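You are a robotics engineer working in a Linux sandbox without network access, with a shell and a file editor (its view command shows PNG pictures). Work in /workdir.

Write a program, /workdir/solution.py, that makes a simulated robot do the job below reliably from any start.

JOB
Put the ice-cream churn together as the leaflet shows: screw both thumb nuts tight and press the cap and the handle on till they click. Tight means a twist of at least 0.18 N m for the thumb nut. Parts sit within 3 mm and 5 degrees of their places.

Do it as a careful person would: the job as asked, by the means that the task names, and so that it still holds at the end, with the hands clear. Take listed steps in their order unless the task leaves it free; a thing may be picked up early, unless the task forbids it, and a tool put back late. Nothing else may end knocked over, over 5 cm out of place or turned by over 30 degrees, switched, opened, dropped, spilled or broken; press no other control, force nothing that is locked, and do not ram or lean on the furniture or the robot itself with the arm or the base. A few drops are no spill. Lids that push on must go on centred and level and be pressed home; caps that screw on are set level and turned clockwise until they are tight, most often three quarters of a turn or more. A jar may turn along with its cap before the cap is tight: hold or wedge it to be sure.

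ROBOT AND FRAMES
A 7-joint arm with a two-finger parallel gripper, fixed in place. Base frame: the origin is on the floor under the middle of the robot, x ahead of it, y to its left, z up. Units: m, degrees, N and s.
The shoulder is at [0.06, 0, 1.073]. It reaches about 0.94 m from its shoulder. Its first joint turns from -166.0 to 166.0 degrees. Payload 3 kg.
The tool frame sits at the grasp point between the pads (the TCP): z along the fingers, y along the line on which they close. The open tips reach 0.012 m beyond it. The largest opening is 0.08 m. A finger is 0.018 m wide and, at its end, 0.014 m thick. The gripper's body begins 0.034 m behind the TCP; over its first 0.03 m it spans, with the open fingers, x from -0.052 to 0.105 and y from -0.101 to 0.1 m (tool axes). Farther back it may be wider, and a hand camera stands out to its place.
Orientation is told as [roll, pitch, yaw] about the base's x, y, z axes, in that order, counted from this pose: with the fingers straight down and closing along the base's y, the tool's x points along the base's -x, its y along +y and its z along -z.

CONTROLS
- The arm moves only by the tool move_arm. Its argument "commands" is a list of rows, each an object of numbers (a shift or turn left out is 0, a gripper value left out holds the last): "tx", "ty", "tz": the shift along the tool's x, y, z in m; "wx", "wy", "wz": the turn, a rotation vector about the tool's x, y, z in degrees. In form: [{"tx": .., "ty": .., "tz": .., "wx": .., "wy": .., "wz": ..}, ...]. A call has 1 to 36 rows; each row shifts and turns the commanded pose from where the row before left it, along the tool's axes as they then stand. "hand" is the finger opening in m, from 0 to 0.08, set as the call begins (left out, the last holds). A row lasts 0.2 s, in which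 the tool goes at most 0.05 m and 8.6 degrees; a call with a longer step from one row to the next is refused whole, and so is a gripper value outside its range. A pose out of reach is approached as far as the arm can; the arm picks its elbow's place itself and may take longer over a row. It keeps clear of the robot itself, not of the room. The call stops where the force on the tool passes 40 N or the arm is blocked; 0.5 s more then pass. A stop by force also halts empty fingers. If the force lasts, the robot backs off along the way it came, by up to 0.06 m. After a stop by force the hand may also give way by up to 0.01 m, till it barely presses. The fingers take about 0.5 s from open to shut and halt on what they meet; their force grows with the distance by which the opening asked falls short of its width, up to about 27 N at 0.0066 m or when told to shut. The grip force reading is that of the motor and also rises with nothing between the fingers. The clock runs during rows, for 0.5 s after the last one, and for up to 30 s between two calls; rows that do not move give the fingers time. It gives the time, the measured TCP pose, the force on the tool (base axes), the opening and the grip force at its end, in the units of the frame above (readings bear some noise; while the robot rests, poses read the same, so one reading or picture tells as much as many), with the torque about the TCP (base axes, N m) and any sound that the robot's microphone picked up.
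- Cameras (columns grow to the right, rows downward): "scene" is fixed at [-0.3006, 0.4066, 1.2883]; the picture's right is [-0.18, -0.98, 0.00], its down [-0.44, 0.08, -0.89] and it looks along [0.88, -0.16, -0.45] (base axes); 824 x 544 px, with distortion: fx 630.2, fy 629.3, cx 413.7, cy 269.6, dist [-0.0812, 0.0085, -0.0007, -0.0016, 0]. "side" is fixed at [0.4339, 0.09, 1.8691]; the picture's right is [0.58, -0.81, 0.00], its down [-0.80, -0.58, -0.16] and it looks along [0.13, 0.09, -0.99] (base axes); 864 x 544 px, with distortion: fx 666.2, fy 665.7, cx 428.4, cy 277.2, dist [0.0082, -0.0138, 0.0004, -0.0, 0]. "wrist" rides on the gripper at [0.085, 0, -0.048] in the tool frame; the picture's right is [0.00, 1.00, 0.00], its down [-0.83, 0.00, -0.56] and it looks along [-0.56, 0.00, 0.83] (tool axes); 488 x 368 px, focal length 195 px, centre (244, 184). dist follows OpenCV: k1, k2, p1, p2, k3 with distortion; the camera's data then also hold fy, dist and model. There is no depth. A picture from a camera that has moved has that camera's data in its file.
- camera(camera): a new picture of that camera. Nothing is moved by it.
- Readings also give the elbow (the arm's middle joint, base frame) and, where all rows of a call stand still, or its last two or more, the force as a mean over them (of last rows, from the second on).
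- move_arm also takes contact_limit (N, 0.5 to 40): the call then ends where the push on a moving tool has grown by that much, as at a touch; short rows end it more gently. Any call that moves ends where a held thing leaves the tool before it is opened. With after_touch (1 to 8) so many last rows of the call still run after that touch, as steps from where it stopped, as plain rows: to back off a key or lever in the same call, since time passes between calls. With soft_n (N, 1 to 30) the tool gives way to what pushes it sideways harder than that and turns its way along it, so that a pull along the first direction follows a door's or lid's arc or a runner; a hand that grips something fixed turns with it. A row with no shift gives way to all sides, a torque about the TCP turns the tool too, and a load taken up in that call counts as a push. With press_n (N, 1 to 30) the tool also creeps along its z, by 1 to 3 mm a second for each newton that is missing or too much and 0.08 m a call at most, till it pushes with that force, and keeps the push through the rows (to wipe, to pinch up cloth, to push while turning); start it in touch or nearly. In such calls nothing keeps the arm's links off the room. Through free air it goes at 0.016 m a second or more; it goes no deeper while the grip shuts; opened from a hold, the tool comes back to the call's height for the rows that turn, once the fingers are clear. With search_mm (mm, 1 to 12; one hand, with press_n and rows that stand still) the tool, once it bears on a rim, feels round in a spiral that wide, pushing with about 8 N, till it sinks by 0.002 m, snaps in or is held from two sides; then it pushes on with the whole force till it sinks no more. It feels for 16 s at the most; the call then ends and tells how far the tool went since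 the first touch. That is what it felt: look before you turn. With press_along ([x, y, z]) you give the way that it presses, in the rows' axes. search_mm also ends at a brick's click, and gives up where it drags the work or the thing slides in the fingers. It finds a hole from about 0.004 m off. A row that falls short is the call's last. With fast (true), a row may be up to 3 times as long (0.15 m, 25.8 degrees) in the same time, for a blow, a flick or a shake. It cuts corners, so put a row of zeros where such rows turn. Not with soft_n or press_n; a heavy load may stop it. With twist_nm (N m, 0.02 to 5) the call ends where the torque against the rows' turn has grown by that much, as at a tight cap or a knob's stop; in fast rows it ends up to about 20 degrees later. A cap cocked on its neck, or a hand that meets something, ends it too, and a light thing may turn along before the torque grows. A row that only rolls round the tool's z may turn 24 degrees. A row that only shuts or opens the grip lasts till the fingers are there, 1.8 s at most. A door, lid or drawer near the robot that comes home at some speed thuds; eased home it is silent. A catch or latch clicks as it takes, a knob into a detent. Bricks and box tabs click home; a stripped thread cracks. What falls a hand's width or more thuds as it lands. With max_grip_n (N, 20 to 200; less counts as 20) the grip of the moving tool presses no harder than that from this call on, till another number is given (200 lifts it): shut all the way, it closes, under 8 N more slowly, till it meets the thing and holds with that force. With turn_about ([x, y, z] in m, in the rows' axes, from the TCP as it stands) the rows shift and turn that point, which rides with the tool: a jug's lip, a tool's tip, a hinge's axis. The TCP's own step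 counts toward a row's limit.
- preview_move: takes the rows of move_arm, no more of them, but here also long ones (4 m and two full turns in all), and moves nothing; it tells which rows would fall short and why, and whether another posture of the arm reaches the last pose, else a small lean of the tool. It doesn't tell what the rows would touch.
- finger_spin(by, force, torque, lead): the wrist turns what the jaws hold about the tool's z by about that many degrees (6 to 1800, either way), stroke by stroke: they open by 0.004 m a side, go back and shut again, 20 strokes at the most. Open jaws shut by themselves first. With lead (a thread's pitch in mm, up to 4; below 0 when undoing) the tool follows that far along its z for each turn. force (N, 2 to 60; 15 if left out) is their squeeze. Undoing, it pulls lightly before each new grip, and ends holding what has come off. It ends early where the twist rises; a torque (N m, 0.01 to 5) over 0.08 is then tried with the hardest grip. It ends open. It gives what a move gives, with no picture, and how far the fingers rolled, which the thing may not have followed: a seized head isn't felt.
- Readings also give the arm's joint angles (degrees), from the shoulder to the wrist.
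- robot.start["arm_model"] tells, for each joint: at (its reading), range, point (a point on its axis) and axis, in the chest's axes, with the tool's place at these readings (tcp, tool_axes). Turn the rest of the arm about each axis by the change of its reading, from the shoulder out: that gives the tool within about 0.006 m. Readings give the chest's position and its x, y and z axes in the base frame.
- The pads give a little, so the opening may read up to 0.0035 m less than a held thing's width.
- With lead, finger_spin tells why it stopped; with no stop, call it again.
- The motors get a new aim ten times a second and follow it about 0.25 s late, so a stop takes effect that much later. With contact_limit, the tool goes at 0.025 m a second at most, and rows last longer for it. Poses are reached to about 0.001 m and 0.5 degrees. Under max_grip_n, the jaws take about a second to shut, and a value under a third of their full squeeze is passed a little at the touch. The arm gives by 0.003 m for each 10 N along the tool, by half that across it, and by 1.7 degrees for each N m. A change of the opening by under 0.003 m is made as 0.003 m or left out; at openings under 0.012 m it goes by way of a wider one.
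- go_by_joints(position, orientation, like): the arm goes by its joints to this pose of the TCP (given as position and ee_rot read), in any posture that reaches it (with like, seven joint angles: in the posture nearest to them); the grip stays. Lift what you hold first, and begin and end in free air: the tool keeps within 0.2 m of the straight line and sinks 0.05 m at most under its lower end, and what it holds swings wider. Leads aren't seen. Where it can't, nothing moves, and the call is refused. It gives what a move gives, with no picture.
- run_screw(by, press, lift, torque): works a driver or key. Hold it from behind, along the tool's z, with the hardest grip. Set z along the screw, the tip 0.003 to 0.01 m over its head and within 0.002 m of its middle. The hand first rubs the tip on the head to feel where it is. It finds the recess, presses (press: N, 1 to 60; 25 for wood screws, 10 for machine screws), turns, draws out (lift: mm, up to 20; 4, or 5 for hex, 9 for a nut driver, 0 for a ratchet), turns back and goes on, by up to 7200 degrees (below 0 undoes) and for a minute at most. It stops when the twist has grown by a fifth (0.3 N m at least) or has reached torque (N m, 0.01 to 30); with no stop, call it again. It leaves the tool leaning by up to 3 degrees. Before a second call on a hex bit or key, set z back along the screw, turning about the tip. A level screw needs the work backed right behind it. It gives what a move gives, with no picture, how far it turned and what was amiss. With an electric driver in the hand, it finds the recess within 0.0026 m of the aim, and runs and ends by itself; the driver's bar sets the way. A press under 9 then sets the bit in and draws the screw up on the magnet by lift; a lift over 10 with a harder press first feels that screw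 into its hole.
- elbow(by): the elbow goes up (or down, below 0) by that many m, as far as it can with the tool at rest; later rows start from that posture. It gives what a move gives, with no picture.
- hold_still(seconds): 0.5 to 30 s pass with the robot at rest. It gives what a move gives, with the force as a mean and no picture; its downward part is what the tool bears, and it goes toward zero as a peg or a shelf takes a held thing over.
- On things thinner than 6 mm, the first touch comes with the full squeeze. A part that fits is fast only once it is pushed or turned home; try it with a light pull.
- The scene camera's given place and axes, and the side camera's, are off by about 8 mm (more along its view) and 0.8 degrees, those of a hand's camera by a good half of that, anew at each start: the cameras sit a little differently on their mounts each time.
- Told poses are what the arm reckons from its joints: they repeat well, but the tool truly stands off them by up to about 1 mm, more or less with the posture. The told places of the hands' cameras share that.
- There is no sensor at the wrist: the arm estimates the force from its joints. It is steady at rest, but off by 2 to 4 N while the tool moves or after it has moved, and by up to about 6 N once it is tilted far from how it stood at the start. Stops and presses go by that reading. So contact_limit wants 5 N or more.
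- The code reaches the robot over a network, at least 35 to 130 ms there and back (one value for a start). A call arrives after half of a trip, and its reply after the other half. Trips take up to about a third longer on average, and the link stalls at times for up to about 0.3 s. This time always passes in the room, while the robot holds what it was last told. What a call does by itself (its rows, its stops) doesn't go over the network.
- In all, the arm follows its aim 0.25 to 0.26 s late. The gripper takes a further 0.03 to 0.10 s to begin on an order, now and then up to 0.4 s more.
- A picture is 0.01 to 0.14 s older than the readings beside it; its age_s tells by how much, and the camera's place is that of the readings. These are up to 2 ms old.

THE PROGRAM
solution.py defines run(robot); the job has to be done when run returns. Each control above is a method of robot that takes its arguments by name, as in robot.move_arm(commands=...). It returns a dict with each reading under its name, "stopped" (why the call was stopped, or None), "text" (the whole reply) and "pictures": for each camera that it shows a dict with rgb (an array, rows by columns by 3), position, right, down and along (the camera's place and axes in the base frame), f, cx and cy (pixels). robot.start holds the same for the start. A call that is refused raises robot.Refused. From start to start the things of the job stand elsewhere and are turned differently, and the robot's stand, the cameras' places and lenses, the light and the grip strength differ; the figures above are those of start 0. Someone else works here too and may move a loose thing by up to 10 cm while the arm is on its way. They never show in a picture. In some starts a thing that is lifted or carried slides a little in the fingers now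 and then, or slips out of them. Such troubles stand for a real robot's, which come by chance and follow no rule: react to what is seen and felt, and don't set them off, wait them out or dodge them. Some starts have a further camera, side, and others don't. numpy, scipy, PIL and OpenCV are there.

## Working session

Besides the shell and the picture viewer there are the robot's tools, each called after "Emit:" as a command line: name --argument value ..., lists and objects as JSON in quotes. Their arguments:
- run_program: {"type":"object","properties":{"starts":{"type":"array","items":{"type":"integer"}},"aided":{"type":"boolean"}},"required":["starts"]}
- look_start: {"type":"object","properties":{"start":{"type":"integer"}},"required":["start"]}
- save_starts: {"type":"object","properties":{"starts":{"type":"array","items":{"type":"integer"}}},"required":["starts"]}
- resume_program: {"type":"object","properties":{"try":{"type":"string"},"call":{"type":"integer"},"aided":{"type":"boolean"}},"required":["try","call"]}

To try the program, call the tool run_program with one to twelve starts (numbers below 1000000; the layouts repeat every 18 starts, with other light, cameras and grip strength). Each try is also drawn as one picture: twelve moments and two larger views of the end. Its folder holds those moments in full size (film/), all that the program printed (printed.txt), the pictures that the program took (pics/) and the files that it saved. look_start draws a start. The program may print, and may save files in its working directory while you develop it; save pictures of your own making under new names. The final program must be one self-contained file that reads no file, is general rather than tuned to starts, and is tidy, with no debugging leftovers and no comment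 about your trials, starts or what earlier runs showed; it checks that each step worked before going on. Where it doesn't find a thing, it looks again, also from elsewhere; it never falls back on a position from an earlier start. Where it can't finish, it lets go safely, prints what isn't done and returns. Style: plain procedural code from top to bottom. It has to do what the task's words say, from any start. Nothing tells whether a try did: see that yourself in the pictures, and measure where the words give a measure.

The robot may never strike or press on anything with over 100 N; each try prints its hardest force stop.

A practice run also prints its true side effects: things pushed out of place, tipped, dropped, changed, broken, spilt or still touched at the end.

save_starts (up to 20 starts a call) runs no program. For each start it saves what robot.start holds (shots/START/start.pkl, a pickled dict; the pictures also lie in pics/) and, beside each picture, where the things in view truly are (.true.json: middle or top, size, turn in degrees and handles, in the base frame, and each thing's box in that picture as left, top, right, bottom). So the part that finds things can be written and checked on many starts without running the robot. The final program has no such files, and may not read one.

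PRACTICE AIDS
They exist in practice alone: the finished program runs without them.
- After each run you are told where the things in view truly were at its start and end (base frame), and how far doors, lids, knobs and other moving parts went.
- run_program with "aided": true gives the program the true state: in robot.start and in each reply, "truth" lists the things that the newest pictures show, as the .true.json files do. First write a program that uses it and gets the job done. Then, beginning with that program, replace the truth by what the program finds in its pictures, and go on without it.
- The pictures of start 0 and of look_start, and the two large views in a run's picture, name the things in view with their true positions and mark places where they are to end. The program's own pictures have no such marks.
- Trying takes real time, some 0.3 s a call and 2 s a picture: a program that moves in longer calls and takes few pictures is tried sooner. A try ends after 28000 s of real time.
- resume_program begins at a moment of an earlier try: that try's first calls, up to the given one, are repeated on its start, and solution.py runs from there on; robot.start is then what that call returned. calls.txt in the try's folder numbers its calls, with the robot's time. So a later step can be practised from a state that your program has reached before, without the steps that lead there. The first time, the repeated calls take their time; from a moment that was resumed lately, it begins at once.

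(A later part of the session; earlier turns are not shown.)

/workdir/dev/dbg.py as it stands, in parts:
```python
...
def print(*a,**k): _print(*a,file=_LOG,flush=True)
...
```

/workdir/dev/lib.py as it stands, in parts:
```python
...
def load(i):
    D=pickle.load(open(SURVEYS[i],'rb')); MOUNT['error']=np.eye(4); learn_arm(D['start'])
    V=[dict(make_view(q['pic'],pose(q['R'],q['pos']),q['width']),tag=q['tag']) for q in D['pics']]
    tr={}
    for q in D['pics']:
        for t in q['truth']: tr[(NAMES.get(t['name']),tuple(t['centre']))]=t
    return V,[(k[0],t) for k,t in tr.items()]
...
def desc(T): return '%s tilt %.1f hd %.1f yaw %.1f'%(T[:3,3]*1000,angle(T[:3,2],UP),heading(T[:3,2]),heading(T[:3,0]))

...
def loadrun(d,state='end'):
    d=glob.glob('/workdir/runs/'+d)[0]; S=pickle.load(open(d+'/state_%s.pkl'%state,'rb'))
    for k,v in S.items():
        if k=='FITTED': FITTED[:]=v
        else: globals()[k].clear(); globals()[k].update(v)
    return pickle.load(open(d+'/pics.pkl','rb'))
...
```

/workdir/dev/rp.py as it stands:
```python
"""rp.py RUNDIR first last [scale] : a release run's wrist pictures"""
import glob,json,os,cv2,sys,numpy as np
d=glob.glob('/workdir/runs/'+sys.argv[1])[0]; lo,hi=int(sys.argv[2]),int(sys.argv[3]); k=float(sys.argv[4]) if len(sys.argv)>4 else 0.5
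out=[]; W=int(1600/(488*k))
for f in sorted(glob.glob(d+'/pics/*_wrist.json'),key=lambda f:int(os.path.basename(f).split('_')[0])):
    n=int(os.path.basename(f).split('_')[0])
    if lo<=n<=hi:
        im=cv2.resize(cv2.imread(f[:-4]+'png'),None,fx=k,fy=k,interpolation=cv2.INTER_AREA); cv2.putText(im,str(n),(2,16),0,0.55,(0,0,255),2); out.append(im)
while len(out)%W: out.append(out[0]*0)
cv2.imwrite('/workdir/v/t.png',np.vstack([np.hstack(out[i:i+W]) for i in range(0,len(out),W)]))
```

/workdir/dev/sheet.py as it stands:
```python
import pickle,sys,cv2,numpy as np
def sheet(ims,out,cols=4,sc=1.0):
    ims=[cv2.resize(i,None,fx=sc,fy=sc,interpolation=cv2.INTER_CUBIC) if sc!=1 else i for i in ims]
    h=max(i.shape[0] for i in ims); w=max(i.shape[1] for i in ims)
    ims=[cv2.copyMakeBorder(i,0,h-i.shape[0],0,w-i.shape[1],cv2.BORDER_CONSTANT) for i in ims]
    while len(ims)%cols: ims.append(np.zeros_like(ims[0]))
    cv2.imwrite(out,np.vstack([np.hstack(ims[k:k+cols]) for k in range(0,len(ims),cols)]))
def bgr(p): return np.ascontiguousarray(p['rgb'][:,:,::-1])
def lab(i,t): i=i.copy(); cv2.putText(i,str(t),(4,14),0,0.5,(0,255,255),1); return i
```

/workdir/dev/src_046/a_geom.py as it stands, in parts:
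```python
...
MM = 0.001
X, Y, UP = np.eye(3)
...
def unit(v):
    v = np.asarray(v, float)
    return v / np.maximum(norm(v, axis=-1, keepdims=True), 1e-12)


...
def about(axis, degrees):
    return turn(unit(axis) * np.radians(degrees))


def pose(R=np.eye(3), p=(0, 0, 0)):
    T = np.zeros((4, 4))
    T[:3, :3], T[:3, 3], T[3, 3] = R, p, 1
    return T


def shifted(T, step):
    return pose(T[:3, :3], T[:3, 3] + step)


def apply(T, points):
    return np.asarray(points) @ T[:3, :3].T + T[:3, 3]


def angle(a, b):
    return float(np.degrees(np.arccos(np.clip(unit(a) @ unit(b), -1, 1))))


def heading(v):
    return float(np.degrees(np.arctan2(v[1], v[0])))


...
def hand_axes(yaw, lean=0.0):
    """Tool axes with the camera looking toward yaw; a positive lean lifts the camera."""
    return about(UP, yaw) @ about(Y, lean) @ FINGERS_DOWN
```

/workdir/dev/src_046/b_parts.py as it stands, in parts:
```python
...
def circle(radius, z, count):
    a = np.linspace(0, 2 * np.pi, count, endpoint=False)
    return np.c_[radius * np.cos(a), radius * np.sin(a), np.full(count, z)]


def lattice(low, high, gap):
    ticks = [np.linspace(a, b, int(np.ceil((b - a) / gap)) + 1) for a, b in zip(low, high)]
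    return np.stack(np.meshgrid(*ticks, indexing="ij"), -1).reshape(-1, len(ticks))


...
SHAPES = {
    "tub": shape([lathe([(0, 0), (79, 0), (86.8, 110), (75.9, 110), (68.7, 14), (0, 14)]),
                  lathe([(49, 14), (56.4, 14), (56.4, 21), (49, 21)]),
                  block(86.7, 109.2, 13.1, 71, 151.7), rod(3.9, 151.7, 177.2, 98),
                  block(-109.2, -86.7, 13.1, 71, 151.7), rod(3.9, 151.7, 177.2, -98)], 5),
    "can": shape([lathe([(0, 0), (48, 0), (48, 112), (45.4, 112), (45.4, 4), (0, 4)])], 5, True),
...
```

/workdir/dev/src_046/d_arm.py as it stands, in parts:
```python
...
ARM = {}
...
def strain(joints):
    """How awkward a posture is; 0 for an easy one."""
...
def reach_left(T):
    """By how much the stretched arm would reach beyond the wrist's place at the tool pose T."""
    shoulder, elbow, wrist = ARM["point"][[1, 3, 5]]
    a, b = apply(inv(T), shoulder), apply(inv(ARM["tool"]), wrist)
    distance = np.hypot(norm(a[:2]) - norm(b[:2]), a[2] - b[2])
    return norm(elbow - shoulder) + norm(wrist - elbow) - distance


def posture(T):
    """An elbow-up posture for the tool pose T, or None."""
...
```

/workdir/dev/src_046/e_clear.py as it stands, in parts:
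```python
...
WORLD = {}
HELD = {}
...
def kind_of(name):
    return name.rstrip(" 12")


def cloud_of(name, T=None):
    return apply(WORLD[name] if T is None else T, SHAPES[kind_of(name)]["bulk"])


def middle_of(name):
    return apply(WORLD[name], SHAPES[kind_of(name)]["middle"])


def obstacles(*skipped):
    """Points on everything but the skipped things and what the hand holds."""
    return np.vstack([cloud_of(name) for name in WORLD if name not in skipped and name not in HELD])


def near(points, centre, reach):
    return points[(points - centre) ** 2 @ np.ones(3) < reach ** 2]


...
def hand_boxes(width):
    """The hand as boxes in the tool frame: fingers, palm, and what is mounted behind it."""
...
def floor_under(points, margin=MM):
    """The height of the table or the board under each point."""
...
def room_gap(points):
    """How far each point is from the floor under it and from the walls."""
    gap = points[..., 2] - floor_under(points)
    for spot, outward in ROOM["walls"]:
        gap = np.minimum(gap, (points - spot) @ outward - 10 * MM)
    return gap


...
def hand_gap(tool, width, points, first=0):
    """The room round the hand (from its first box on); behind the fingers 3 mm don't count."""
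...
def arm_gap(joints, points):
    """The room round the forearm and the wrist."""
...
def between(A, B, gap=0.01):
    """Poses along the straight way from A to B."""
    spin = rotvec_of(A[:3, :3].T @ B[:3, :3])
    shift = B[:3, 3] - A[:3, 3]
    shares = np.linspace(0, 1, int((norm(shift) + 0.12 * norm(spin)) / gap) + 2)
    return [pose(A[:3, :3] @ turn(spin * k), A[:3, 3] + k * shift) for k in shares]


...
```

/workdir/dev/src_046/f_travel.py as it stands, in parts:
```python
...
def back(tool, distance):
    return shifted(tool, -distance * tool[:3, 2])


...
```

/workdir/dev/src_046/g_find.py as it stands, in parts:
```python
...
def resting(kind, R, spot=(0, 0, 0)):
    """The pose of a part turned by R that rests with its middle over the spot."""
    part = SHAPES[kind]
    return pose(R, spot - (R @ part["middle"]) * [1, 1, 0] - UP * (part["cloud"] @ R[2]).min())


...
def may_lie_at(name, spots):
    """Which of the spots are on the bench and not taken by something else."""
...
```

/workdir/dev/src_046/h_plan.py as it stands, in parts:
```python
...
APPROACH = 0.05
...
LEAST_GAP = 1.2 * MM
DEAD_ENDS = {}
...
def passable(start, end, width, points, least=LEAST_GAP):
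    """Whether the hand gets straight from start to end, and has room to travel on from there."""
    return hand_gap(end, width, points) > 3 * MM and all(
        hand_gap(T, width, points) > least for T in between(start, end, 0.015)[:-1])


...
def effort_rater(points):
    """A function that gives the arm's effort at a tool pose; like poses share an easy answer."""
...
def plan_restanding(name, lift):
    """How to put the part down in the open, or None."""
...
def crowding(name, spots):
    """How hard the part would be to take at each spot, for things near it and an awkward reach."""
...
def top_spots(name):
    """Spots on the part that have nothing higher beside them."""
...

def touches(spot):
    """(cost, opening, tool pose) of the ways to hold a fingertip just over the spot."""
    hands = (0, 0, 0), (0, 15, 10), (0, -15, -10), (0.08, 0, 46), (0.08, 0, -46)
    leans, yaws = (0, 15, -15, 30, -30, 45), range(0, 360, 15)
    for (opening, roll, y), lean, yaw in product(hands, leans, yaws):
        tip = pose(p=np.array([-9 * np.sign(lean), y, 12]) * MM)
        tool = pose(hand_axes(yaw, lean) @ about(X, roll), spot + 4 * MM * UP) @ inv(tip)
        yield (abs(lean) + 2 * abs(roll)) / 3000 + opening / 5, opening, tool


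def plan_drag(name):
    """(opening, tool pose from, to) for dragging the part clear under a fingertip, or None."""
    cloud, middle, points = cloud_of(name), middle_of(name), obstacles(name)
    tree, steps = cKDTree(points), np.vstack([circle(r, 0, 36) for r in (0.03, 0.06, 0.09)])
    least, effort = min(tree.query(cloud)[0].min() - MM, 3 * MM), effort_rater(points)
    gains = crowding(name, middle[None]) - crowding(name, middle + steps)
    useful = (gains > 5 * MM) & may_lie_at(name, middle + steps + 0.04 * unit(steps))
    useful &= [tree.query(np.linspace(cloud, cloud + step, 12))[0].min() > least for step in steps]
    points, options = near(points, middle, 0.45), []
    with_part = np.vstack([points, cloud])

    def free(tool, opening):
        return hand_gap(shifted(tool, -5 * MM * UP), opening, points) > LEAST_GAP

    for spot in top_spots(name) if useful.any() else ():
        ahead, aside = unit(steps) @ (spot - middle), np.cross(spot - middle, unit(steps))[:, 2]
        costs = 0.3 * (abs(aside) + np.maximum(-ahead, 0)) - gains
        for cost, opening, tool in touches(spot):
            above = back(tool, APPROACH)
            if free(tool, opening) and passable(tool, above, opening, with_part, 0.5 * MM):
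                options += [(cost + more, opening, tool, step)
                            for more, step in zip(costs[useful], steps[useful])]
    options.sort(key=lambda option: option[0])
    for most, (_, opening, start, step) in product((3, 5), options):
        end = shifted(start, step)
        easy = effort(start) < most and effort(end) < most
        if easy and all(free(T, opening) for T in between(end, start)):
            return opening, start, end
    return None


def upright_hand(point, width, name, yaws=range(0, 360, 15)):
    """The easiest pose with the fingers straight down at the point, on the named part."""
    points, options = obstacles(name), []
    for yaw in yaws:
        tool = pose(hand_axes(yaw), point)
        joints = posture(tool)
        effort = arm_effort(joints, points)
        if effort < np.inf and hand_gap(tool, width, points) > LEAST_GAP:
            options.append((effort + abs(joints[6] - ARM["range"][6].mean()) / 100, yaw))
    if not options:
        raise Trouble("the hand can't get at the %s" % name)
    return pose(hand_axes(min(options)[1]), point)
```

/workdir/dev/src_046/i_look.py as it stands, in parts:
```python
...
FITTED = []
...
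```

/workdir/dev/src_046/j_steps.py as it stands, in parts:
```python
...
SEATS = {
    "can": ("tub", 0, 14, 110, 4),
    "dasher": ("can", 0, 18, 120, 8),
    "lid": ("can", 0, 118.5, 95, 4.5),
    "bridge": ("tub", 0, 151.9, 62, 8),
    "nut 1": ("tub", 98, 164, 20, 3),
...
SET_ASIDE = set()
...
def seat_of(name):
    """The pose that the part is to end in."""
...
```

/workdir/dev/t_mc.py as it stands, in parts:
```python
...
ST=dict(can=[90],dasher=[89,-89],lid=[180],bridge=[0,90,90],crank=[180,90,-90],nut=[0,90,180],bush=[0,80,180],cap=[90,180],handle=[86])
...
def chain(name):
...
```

View /workdir/v/t.png

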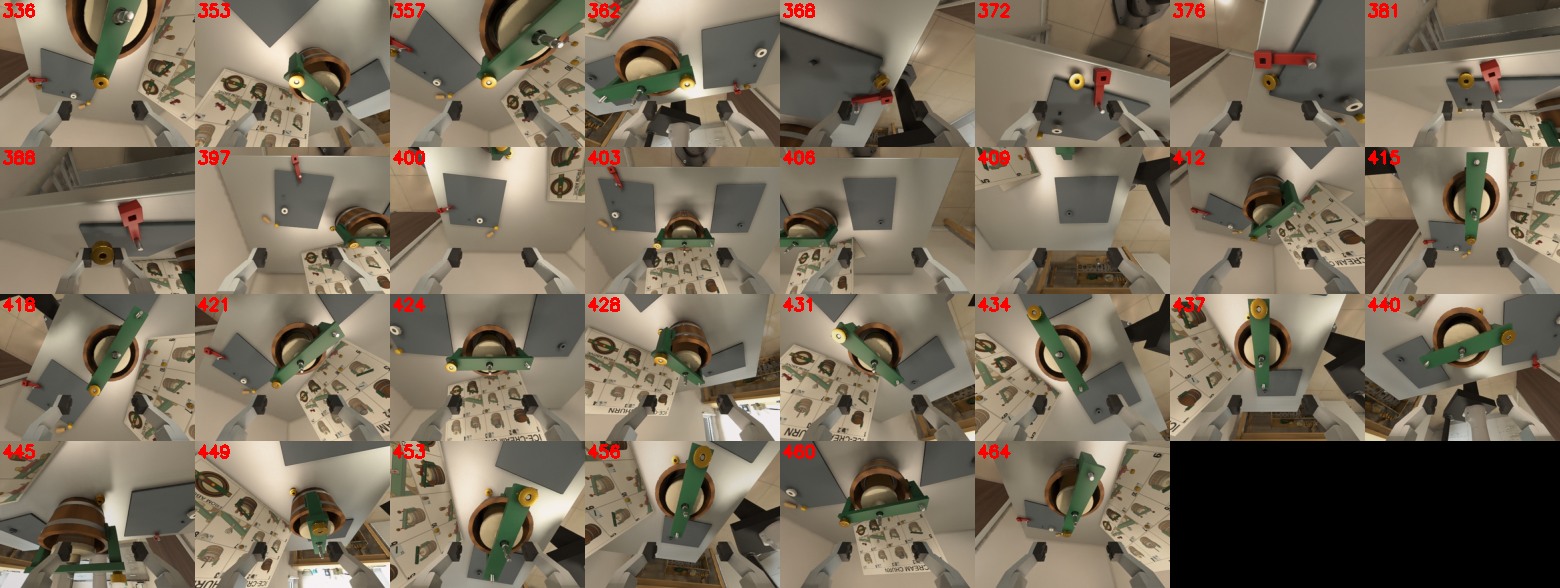

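```bash
cd /workdir/dev; cat > t_125.py <<'E'
from lib import *
P=loadrun('031_start71','nut1'); HELD.clear()
print(desc(WORLD['tub']), apply(inv(WORLD['tub']),middle_of('leaflet')), ARM['point'][0])
name='nut 2'
spot=apply(WORLD['tub'],[0.082,0.052,0])
WORLD[name]=resting('nut',about(X,180),spot)
pts=obstacles(name); points=near(pts,spot,.45); cloud=cloud_of(name); with_part=np.vstack([points,cloud])
effort=effort_rater(pts)
t0=time.time(); print(plan_drag(name),time.time()-t0)
for s in top_spots(name):
    n=[0,0,0]
    for cost,opening,tool in touches(s):
        if hand_gap(shifted(tool,-5*MM*UP),opening,points)>LEAST_GAP:
            n[0]+=1
            if passable(tool,back(tool,APPROACH),opening,with_part,.5*MM):
                n[1]+=1; j=posture(tool)
                print('  ',opening,desc(tool),'eff',effort(tool),j,None if j is None else (strain(j),arm_gap(j,pts)))
    print(s,n)
# brute force: any hand direction with a fingertip on the nut's top
top=middle_of(name)+0.008*UP; res=[]
for opening in (0,0.08):
  for yaw in range(0,360,10):
    for lean in range(-60,61,10):
      for roll in range(-50,51,10):
        R=hand_axes(yaw,lean)@about(X,roll)
        c=lattice(*hand_boxes(opening)[0],1.0); c=np.vstack([c,c*[1,-1,1]]); tip=c[(c@R[2]).argmin()]
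        tool=pose(R,top-R@tip)
        g=hand_gap(tool,opening,points)
        if g>LEAST_GAP:
            e=effort(tool)
            res.append((e,opening,yaw,lean,roll,g))
res.sort(); print(len(res)); [print(np.round(r,3)) for r in res[:25]]
E
OMP_NUM_THREADS=1 python3 t_125.py
```

```text
[533.79 350.69 739.98] tilt 0.0 hd 0.0 yaw -44.4 [0.03 0.28 0.13] [0.06 0.   1.07]
None 1.3978502750396729
[0.63 0.33 0.76] [0, 0, 0]
77
[  0.   0. 340.  50. -10.   0.]
[  0.     0.08 340.    50.   -20.     0.  ]
[  0.     0.08 350.    50.   -30.     0.01]
[  0.08   0.08   0.    40.   -20.     0.  ]
[  0.26   0.08 340.    50.   -30.     0.  ]
[  0.28   0.08 330.    60.   -20.     0.  ]
[  0.39   0.08 340.    60.   -30.     0.  ]
[  0.41   0.08 350.    50.   -40.     0.  ]
[  0.61   0.   330.    50.    10.     0.  ]
[  0.62   0.   340.    50.     0.     0.  ]
[  0.71   0.08 330.    60.   -30.     0.  ]
[  0.72   0.08   0.    50.   -30.     0.01]
[  0.78   0.08 350.    50.   -20.     0.01]
[  0.79   0.   350.    50.   -10.     0.  ]
[  1.     0.08   0.    40.   -10.     0.  ]
[  1.73   0.08 350.    60.   -30.     0.  ]
[ inf   0.   0.  60. -10.   0.]
[inf  0.  0. 60.  0.  0.]
[inf  0.  0. 60. 10.  0.]
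[ inf   0.  10.  60. -10.   0.]
[inf  0. 10. 60.  0.  0.]
[inf  0. 10. 60. 10.  0.]
[inf  0. 20. 60.  0.  0.]
[inf  0. 20. 60. 10.  0.]
[inf  0. 30. 60.  0.  0.]
```

```bash
cd /workdir; grep -l 'carry:' runs/*/log.txt | wc -l; for f in $(grep -L '^drops' runs/0[234]*/log.txt); do grep -H -A12 'carry: \(the arm was stopped\|it slipped\|the hand was stopped\)' $f | grep 'carry:\|find again' | cut -c1-230; done | head -90
```

```text
32
```

```bash
cd /workdir
cat dev/drop.py; for f in runs/0[234]*/log.txt; do if ! grep -q '^drops' $f; then grep -B1 -A6 'carry: ' $f | grep 'carry:\|find again' | cut -c1-210 | sed "s|^|${f:5:12} |"; fi; done | head -90
```

```text
# dev harness: let parts fall on purpose, once each, at a random phase of the carry
import random
DROP={}
def plan_drops(robot):
    seed=int(abs(robot.start['pictures']['scene']['position'][0])*1e6); R=random.Random(seed)
    for n in SEATS:
        if R.random()<DROP_P.get(kind_of(n),0): DROP[n]=R.choice(['lift','travel','travel','travel','hover']),R.uniform(.1,.9)
    print('drops',DROP)
def fall(robot,name):
    log('FORCED DROP',name,DROP.pop(name),desc(NOW['tool']@HELD[name]))
    set_hand(robot,NOW['width']+.006); note(robot.hold_still(seconds=.5)); set_hand(robot,0.)
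_by_joints=by_joints; _follow=follow_grip; _install=install; _assemble=assemble
def by_joints(robot,T,joints):
    for n in HELD:
        if DROP.get(n,'-')[0]=='travel':
            q=NOW['joints']+DROP[n][1]*(joints-NOW['joints']); _by_joints(robot,forward(q)[0],q); fall(robot,n)
    return _by_joints(robot,T,joints)
def follow_grip(name,view):
    ph=DROP.get(name,'-')[0]
    if ph=='lift' or ph=='hover' and norm((NOW['tool']@HELD[name]-seat_of(name))[:2,3])<.01: fall(ROBOT[0],name)
    return _follow(name,view)
ROBOT=[]
def assemble(robot):
    ROBOT.append(robot); plan_drops(robot); _assemble(robot)
DROP_P=dict(can=.4,dasher=.5,lid=.5,bridge=.5,nut=.3,bush=.5,crank=.5,cap=.5,handle=.5)
025_start36/ [531 c204 p58]   carry:  the arm was stopped on its way F[-1.1, 3.0, 1.8] w0.0 the held thing left the tool; the commanded pose is now the measured o ['heard: thud', 'stopped: the held thing left the tool; the 
025_start36/ [567 c218 p66] find again nut 1 0.52 [638.4  26.2 749.8] t0.5 h-129 y59.1 | err [ 0.4 -0.9 -0.2] true t0 y102.0
025_start36/ [895 c228 p82]   carry:  it could not be taken F[-0.9, 0.6, 1.0] w43.7  
025_start36/ [929 c229 p86]   carry:  it could not be taken F[-0.3, 2.4, 0.2] w43.7  
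025_start36/ [964 c230 p90]   carry:  it could not be taken F[-0.5, 0.8, 2.6] w43.4  
025_start36/ [995 c232 p94]   carry:  it could not be taken F[-1.3, 0.2, 1.3] w43.1  
025_start36/ [1027 c233 p98]   carry:  it could not be taken F[-0.3, 0.9, 0.9] w43.7  
025_start36/ [1058 c234 p102]   carry:  it could not be taken F[0.2, 1.3, 0.6] w43.7  
025_start36/ [1092 c236 p106]   carry:  it could not be taken F[-0.9, 1.1, 1.9] w43.1  
025_start36/ [1127 c237 p110]   carry:  it could not be taken F[-0.4, 1.0, 0.7] w43.1  
025_start36/ [1161 c239 p114]   carry:  it could not be taken F[-0.7, 0.1, 2.0] w43.4  
025_start37/ [742 c215 p64]   carry:  it could not be taken F[-0.1, 0.8, -0.3] w43.4  
025_start37/ [775 c216 p68]   carry:  it could not be taken F[-0.5, 0.5, 0.4] w43.7  
025_start37/ [808 c218 p72]   carry:  it could not be taken F[-0.2, -0.5, 0.6] w43.4  
025_start37/ [838 c219 p76]   carry:  it could not be taken F[-1.1, 0.2, 0.2] w43.4  
025_start37/ [869 c220 p80]   carry:  it could not be taken F[-0.7, 0.9, 0.3] w43.4  
025_start37/ [896 c221 p84]   carry:  it could not be taken F[-1.5, -0.1, 0.0] w43.4  
025_start37/ [931 c223 p88]   carry:  it could not be taken F[-0.8, 1.1, -0.3] w43.4  
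025_start37/ [966 c224 p92]   carry:  it could not be taken F[-1.0, -0.2, 0.5] w43.7  
025_start37/ [997 c225 p96]   carry:  it could not be taken F[-0.8, -0.4, -0.2] w43.7  
025_start37/ [1025 c226 p100]   carry:  it could not be taken F[-1.4, 1.3, -0.8] w43.7  
025_start38/ [772 c202 p68]   carry:  it could not be taken F[-0.3, 3.1, -0.8] w43.7  
025_start38/ [808 c204 p72]   carry:  it could not be taken F[-2.8, 2.0, -1.6] w44.0  
025_start38/ [841 c205 p76]   carry:  it could not be taken F[-2.2, 2.1, 0.4] w43.5  
025_start38/ [878 c207 p80]   carry:  it could not be taken F[-1.2, 3.0, -1.3] w43.7  
025_start38/ [917 c208 p84]   carry:  it could not be taken F[-1.2, 3.3, -0.4] w43.5  
025_start38/ [950 c209 p88]   carry:  it could not be taken F[-1.2, 3.0, 1.0] w44.0  
025_start38/ [987 c210 p92]   carry:  it could not be taken F[-1.3, 3.9, -2.1] w43.5  
025_start38/ [1021 c212 p96]   carry:  it could not be taken F[-0.7, 2.9, -0.5] w43.5  
025_start38/ [1052 c213 p100]   carry:  it could not be taken F[-0.1, 2.8, -1.4] w43.2  
025_start38/ [1090 c214 p104]   carry:  it could not be taken F[-2.1, 2.6, -0.8] w43.5  
025_start39/ [406 c320 p44]   carry:  the arm was stopped on its way F[-2.7, 0.5, -1.8] w31.1  
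025_start39/ [452 c339 p52] find again lid 0.44 [526.2 539.1 748.1] t7.8 h42 y-126.4 | err [ 0.7 -0.6  1.4] true t8 y-33.0
025_start39/ [538 c354 p60]   carry:  the arm was stopped on its way F[-3.0, 0.6, -1.3] w31.1  
025_start39/ [585 c372 p68] find again lid 0.43 [526.3 538.7 748.2] t7.7 h42 y-137.2 | err [ 0.8 -1.   1.6] true t8 y-33.0
025_start39/ [668 c385 p76]   carry:  the arm was stopped on its way F[-1.8, 0.1, -2.0] w31.1  
025_start39/ [713 c400 p84] find again lid 0.43 [526.2 539.1 748.1] t7.8 h41 y-116.5 | err [ 0.7 -0.6  1.5] true t8 y-33.0
025_start39/ [793 c413 p92]   carry:  the arm was stopped on its way F[-1.4, 0.9, -2.0] w31.1  
025_start39/ [839 c429 p100] find again lid 0.44 [526.4 538.5 748. ] t7.7 h41 y-138.0 | err [ 0.9 -0.3  1.4] true t8 y-33.0
025_start40/ [129 c156 p20]   carry:  the arm was stopped on its way F[3.6, -0.7, 0.4] w0.0 the held thing left the tool; the commanded pose is now the measured o ['stopped: the held thing left the tool; the commanded pose 
025_start40/ [164 c168 p28] find again can 0.43 [216.5 418.7 749.5] t0.1 h130 y60.4 | err [ 0.5 -0.2 -0.5] true t0 y111.0
025_start40/ [242 c173 p38]   carry:  it slipped out of the fingers F[-0.1, 1.0, 1.8] w0.0  
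025_start40/ [837 c212 p86]   carry:  it could not be taken F[-1.0, -0.7, -1.5] w43.5  
025_start40/ [873 c213 p90]   carry:  it could not be taken F[-1.0, -0.2, 0.7] w43.4  
025_start40/ [905 c214 p94]   carry:  it could not be taken F[0.3, 0.7, 0.5] w43.7  
025_start40/ [936 c216 p98]   carry:  it could not be taken F[-0.2, -0.1, 0.2] w43.5  
025_start40/ [963 c217 p102]   carry:  it could not be taken F[-1.2, 0.2, 0.6] w43.5  
025_start40/ [995 c218 p106]   carry:  it could not be taken F[1.0, -0.2, 0.5] w43.4  
025_start40/ [1031 c219 p110]   carry:  it could not be taken F[-0.7, -0.9, 0.3] w43.5  
025_start40/ [1062 c221 p114]   carry:  it could not be taken F[0.2, 0.1, 0.7] w43.5  
025_start40/ [1095 c222 p118]   carry:  it could not be taken F[0.8, -0.3, -0.1] w43.4  
025_start40/ [1126 c223 p122]   carry:  it could not be taken F[-1.2, 1.6, -0.7] w43.8  
025_start41/ [737 c200 p65]   carry:  it could not be taken F[-1.3, 1.3, 2.6] w43.5  
025_start41/ [768 c202 p69]   carry:  it could not be taken F[-1.3, -0.3, 1.5] w43.6  
025_start41/ [805 c203 p73]   carry:  it could not be taken F[-2.2, 0.3, 2.1] w43.7  
025_start41/ [843 c205 p77]   carry:  it could not be taken F[-0.9, -0.1, 0.8] w43.6  
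025_start41/ [874 c206 p81]   carry:  it could not be taken F[-2.2, -0.2, 2.0] w43.5  
025_start41/ [907 c207 p85]   carry:  it could not be taken F[-1.7, -0.5, -0.1] w43.8  
025_start41/ [939 c208 p89]   carry:  it could not be taken F[-2.4, 0.9, 2.1] w43.7  
025_start41/ [969 c209 p93]   carry:  it could not be taken F[-1.6, 1.3, -0.3] w43.8  
025_start41/ [1000 c211 p97]   carry:  it could not be taken F[-1.0, 1.1, -0.5] w43.8  
025_start41/ [1037 c212 p101]   carry:  it could not be taken F[0.3, -0.6, 1.9] w43.9  
025_start42/ [750 c198 p64]   carry:  it could not be taken F[-0.8, 0.2, -0.9] w43.7  
025_start42/ [784 c200 p68]   carry:  it could not be taken F[-0.2, -0.9, -0.5] w44.1  
025_start42/ [819 c201 p72]   carry:  it could not be taken F[0.4, 0.1, 1.6] w43.7  
025_start42/ [848 c203 p76]   carry:  it could not be taken F[0.4, 0.4, 0.1] w43.7  
025_start42/ [886 c204 p80]   carry:  it could not be taken F[1.0, -0.6, 0.9] w43.7  
025_start42/ [918 c205 p84]   carry:  it could not be taken F[-0.6, -1.2, -0.1] w44.1  
025_start42/ [947 c206 p88]   carry:  it could not be taken F[0.6, 0.6, 2.9] w43.7  
025_start42/ [982 c207 p92]   carry:  it could not be taken F[-1.2, 0.1, 0.7] w43.3  
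025_start42/ [1012 c209 p96]   carry:  it could not be taken F[0.6, 0.8, -1.1] w43.3  
025_start42/ [1045 c210 p100]   carry:  it could not be taken F[0.5, 0.7, 0.9] w43.3  
025_start44/ [752 c213 p68]   carry:  it could not be taken F[-1.0, 0.8, 0.1] w43.4  
025_start44/ [787 c215 p72]   carry:  it could not be taken F[-2.3, 2.2, -1.2] w43.4  
025_start44/ [818 c216 p76]   carry:  it could not be taken F[-2.0, 0.7, 0.7] w43.6  
025_start44/ [852 c217 p80]   carry:  it could not be taken F[-2.0, 1.3, 1.6] w43.7  
025_start44/ [883 c219 p84]   carry:  it could not be taken F[-1.8, 1.7, -2.7] w43.7  
025_start44/ [911 c220 p88]   carry:  it could not be taken F[-1.2, 0.2, -0.7] w43.4  
025_start44/ [945 c221 p92]   carry:  it could not be taken F[-1.5, 0.5, 0.1] w43.4  
025_start44/ [975 c222 p96]   carry:  it could not be taken F[-1.7, 0.7, -2.0] w43.4  
025_start44/ [1010 c224 p100]   carry:  it could not be taken F[-2.0, 2.7, -1.2] w43.4  
025_start44/ [1048 c225 p104]   carry:  it could not be taken F[-2.8, 1.0, -0.4] w43.4  
025_start45/ [392 c198 p47]   carry:  the arm was stopped on its way F[-2.2, -2.0, -2.9] w31.2  
025_start45/ [493 c213 p56]   carry:  the arm was stopped on its way F[-1.7, -2.3, -2.3] w31.2  
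025_start45/ [596 c228 p65]   carry:  the arm was stopped on its way F[-1.1, -1.3, -3.4] w31.2  
025_start45/ [699 c243 p74]   carry:  the arm was stopped on its way F[-2.4, -1.3, -1.4] w31.2  
025_start45/ [747 c254 p83] find again lid 0.55 [201.8 617.9 746.3] t6.7 h142 y-61.2 | err [ 0.5  0.9 -0.3] true t7 y-52.0
025_start45/ [830 c270 p91]   carry:  the arm was stopped on its way F[-1.8, -1.5, -2.7] w30.9  
025_start45/ [932 c282 p100]   carry:  the arm was stopped on its way F[-1.7, -0.6, -1.0] w31.2  
025_start45/ [1032 c295 p109]   carry:  the arm was stopped on its way F[-3.4, -0.6, -0.4] w31.2  
```

```bash
cd /workdir/dev; cat > t_near.py <<'E'
# t_near.py seed n names...: landings near the tub -> is there a chain of plans?
from lib import *
import t_mc as M
runs=sorted(glob.glob('/workdir/runs/043_start*')+glob.glob('/workdir/runs/037_start*'))
RMAX=float(os.environ.get('RMAX',.14))
def setup(seed,name):
    R=np.random.default_rng(seed); d=runs[R.integers(len(runs))]; S=pickle.load(open(d+'/state_survey.pkl','rb'))
    for k,v in S.items():
        if k!='FITTED': globals()[k].clear(); globals()[k].update(v)
    FITTED.clear(); DEAD_ENDS.clear(); SET_ASIDE.clear(); kind=kind_of(name)
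    for n in SEATS:
        if n==name: break
        WORLD[n]=seat_of(n); FITTED.append(n)
    pts=obstacles(name); a=R.uniform(0,360); tilt=R.choice(M.ST[kind])
    for k in range(999):
        if k%50==49: a=R.uniform(0,360)
        spot=apply(WORLD['tub'],about(UP,a)@X*R.uniform(.088,RMAX)); spot[2]=floor_under(spot[None])[0]
        T=resting(kind,about(UP,R.uniform(0,360))@about(Y if SHAPES[kind]['round'] else X,tilt),spot); c=cloud_of(name,T)
        if room_gap(c).min()>-.002 and cdist(c[::3],near(pts,spot,.3)).min()>.003 and norm((c-WORLD['tub'][:3,3])[:,:2],axis=1).min()>.08: break
    WORLD[name]=T; return tilt
if __name__=='__main__':
    s0,n=int(sys.argv[1]),int(sys.argv[2])
    for name in sys.argv[3:]:
        bad=0; t0=time.time(); dr=0
        for seed in range(s0,s0+n):
            tilt=setup(seed+1000*len(name),name); rel=apply(inv(WORLD['tub']),middle_of(name)); ok,o=M.chain(name); bad+=not ok; dr+='drag' in o or 'slide' in o
            if not ok or os.environ.get('ALL'): print(name,seed,'t%d'%tilt,'r%.0f a%.0f'%(norm(rel[:2])*1000,heading(rel)),o[:150],flush=True)
        print('==',name,'bad',bad,'drags',dr,'of',n,'%.0fs'%(time.time()-t0),flush=True)
E
export OMP_NUM_THREADS=1; (timeout 570 python3 t_near.py 0 20 'nut 2' cap > /tmp/a.txt 2>&1 &  timeout 570 python3 t_near.py 0 20 handle crank > /tmp/b.txt 2>&1; wait); cat /tmp/a.txt /tmp/b.txt
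```

```text
nut 2 11 t90 r114 a120  NONE
nut 2 12 t180 r101 a-6  aside handle R16(w26 -26>65 t0) NONE
nut 2 13 t180 r103 a-93  aside cap R2(w19 1>0 t0) NONE
nut 2 16 t180 r102 a-16  NONE
handle 0 t86 r113 a-6  NONE
handle 4 t86 r108 a87  NONE
handle 5 t86 r129 a33  NONE
handle 8 t86 r120 a55  NONE
handle 14 t86 r108 a-14  NONE
handle 19 t86 r120 a43  drag60[126.  50.] drag30[135.  74.] NONE
== handle bad 6 drags 14 of 20 209s
crank 6 t-90 r114 a161  drag90[-171.   80.] NONE
crank 11 t90 r140 a120  NONE
== crank bad 2 drags 16 of 20 293s
```

```bash
cd /workdir; python3 - <<'E'
p='src/h_plan.py'
s=open(p).read()
i=s.index('def touches('); j=s.index('def upright_hand(')
s=s[:i]+'''def touches(spot):
    """(cost, opening, tool pose) of the ways to hold a fingertip just over the spot."""
    for opening, lean, roll in product((0, 0.08), range(-30, 61, 10), range(-40, 41, 10)):
        if opening and not roll:
            continue
        corners = lattice(*hand_boxes(opening)[0], 1.0)
        corners, R = np.vstack([corners, corners * [1, -1, 1]]), hand_axes(0, lean) @ about(X, roll)
        tip = corners[corners @ R[2] < (corners @ R[2]).min() + MM].mean(0)
        for yaw in range(0, 360, 15):
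            tool = pose(about(UP, yaw) @ R, spot + 4 * MM * UP) @ pose(p=-tip)
            yield (abs(lean) + 2 * abs(roll)) / 3000 + opening / 5, opening, tool


def plan_drag(name):
    """(opening, tool pose from, to) for dragging the part clear under a fingertip, or None."""
    cloud, middle, points = cloud_of(name), middle_of(name), obstacles(name)
    tree, steps = cKDTree(points), np.vstack([circle(r, 0, 36) for r in (0.03, 0.06, 0.09)])
    least, effort = min(tree.query(cloud)[0].min() - MM, 3 * MM), effort_rater(points)
    gains = crowding(name, middle[None]) - crowding(name, middle + steps)
    useful = (gains > 5 * MM) & may_lie_at(name, middle + steps + 0.04 * unit(steps))
    useful &= [tree.query(np.linspace(cloud, cloud + step, 12))[0].min() > least for step in steps]
    points, steps, gains = near(points, middle, 0.45), steps[useful], gains[useful]
    with_part, starts, costs = np.vstack([points, cloud]), [], []
    for spot in top_spots(name) if useful.any() else ():
        ahead, aside = unit(steps) @ (spot - middle), np.cross(spot - middle, unit(steps))[:, 2]
        for cost, opening, tool in touches(spot):
            starts.append((opening, tool))
            costs.append(cost + 0.3 * (abs(aside) + np.maximum(-ahead, 0)) - gains)

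    def free(tool, opening):
        return hand_gap(shifted(tool, -5 * MM * UP), opening, points) > LEAST_GAP

    @cache
    def start_effort(index):
        opening, tool = starts[index]
        above = back(tool, APPROACH)
        if reach_left(tool) > 0 and free(tool, opening):
            if passable(tool, above, opening, with_part, 0.5 * MM):
                return max(effort(tool), effort(above))
        return np.inf

    for most, choice in product((3, 5), np.argsort(costs, None)):
        index, step = divmod(choice, len(steps))
        if start_effort(index) < most:
            opening, start = starts[index]
            end = shifted(start, steps[step])
            if all(free(T, opening) for T in between(end, start)) and effort(end) < most:
                return opening, start, end
    return None


'''+s[j:]
open(p,'w').write(s)
E
cd dev; cat > t_near2.py <<'E'
from t_near import *
for a in sys.argv[1:]:
    name,seed=a.split(':'); seed=int(seed); tilt=setup(seed+1000*len(name),name); rel=apply(inv(WORLD['tub']),middle_of(name)); t0=time.time(); o=''
    for k in range(3):
        p=plan_drag(name)
        if not p: o+=' NONE'; break
        d=(p[2]-p[1])[:3,3]; WORLD[name]=shifted(WORLD[name],.85*d); r2=apply(inv(WORLD['tub']),middle_of(name))
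        o+=' [w%.0f lean%.0f roll%.0f step%.0f -> r%.0f a%.0f]'%(p[0]*1000,angle(p[1][:3,2],-UP),90-angle(p[1][:3,1],UP),norm(d)*1000,norm(r2[:2])*1000,heading(r2))
        if plan_restanding(name,.04): o+=' OK'; break
    print(a,'r%.0f a%.0f'%(norm(rel[:2])*1000,heading(rel)),o,'%.0fs'%(time.time()-t0),flush=True)
E
export OMP_NUM_THREADS=1; (timeout 570 python3 t_near2.py 'nut 2:11' 'nut 2:12' 'nut 2:13' 'nut 2:16' crank:6 crank:11 > /tmp/a.txt 2>&1 &  timeout 570 python3 t_near2.py handle:0 handle:4 handle:5 handle:8 handle:14 handle:19 > /tmp/b.txt 2>&1; wait); cat /tmp/a.txt /tmp/b.txt; python3 t_125.py | head -7 | cut -c1-150
```

```text
nut 2:11 r114 a120  NONE 2s
nut 2:12 r101 a-6  [w80 lean51 roll-6 step90 -> r162 a-27] OK 6s
nut 2:13 r103 a-93  [w0 lean60 roll0 step90 -> r179 a-94] OK 6s
nut 2:16 r102 a-16  [w80 lean51 roll-6 step90 -> r161 a-38] OK 6s
crank:6 r114 a161  [w0 lean50 roll0 step90 -> r188 a155] NONE 7s
crank:11 r140 a120  NONE 8s
handle:0 r113 a-6  [w80 lean51 roll-6 step90 -> r144 a-38] OK 4s
handle:4 r108 a87  [w80 lean41 roll-26 step90 -> r139 a120] [w0 lean10 roll0 step90 -> r189 a141] OK 11s
handle:5 r129 a33  NONE 3s
handle:8 r120 a55  NONE 2s
handle:14 r108 a-14  [w80 lean51 roll-6 step90 -> r175 a-30] OK 5s
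handle:19 r120 a43  [w80 lean41 roll-26 step60 -> r136 a21] [w0 lean40 roll0 step30 -> r154 a29] NONE 13s
[533.79 350.69 739.98] tilt 0.0 hd 0.0 yaw -44.4 [0.03 0.28 0.13] [0.06 0.   1.07]
(0.08, array([[-0.62,  0.59, -0.51,  0.66],
       [ 0.17,  0.74,  0.65,  0.36],
       [ 0.77,  0.32, -0.56,  0.79],
       [ 0.  ,  0.  ,  0.  ,  1.  ]]), array([[-0.62,  0.59, -0.51,  0.71],
       [ 0.17,  0.74,  0.65,  0.33],
       [ 0.77,  0.32, -0.56,  0.79],
```

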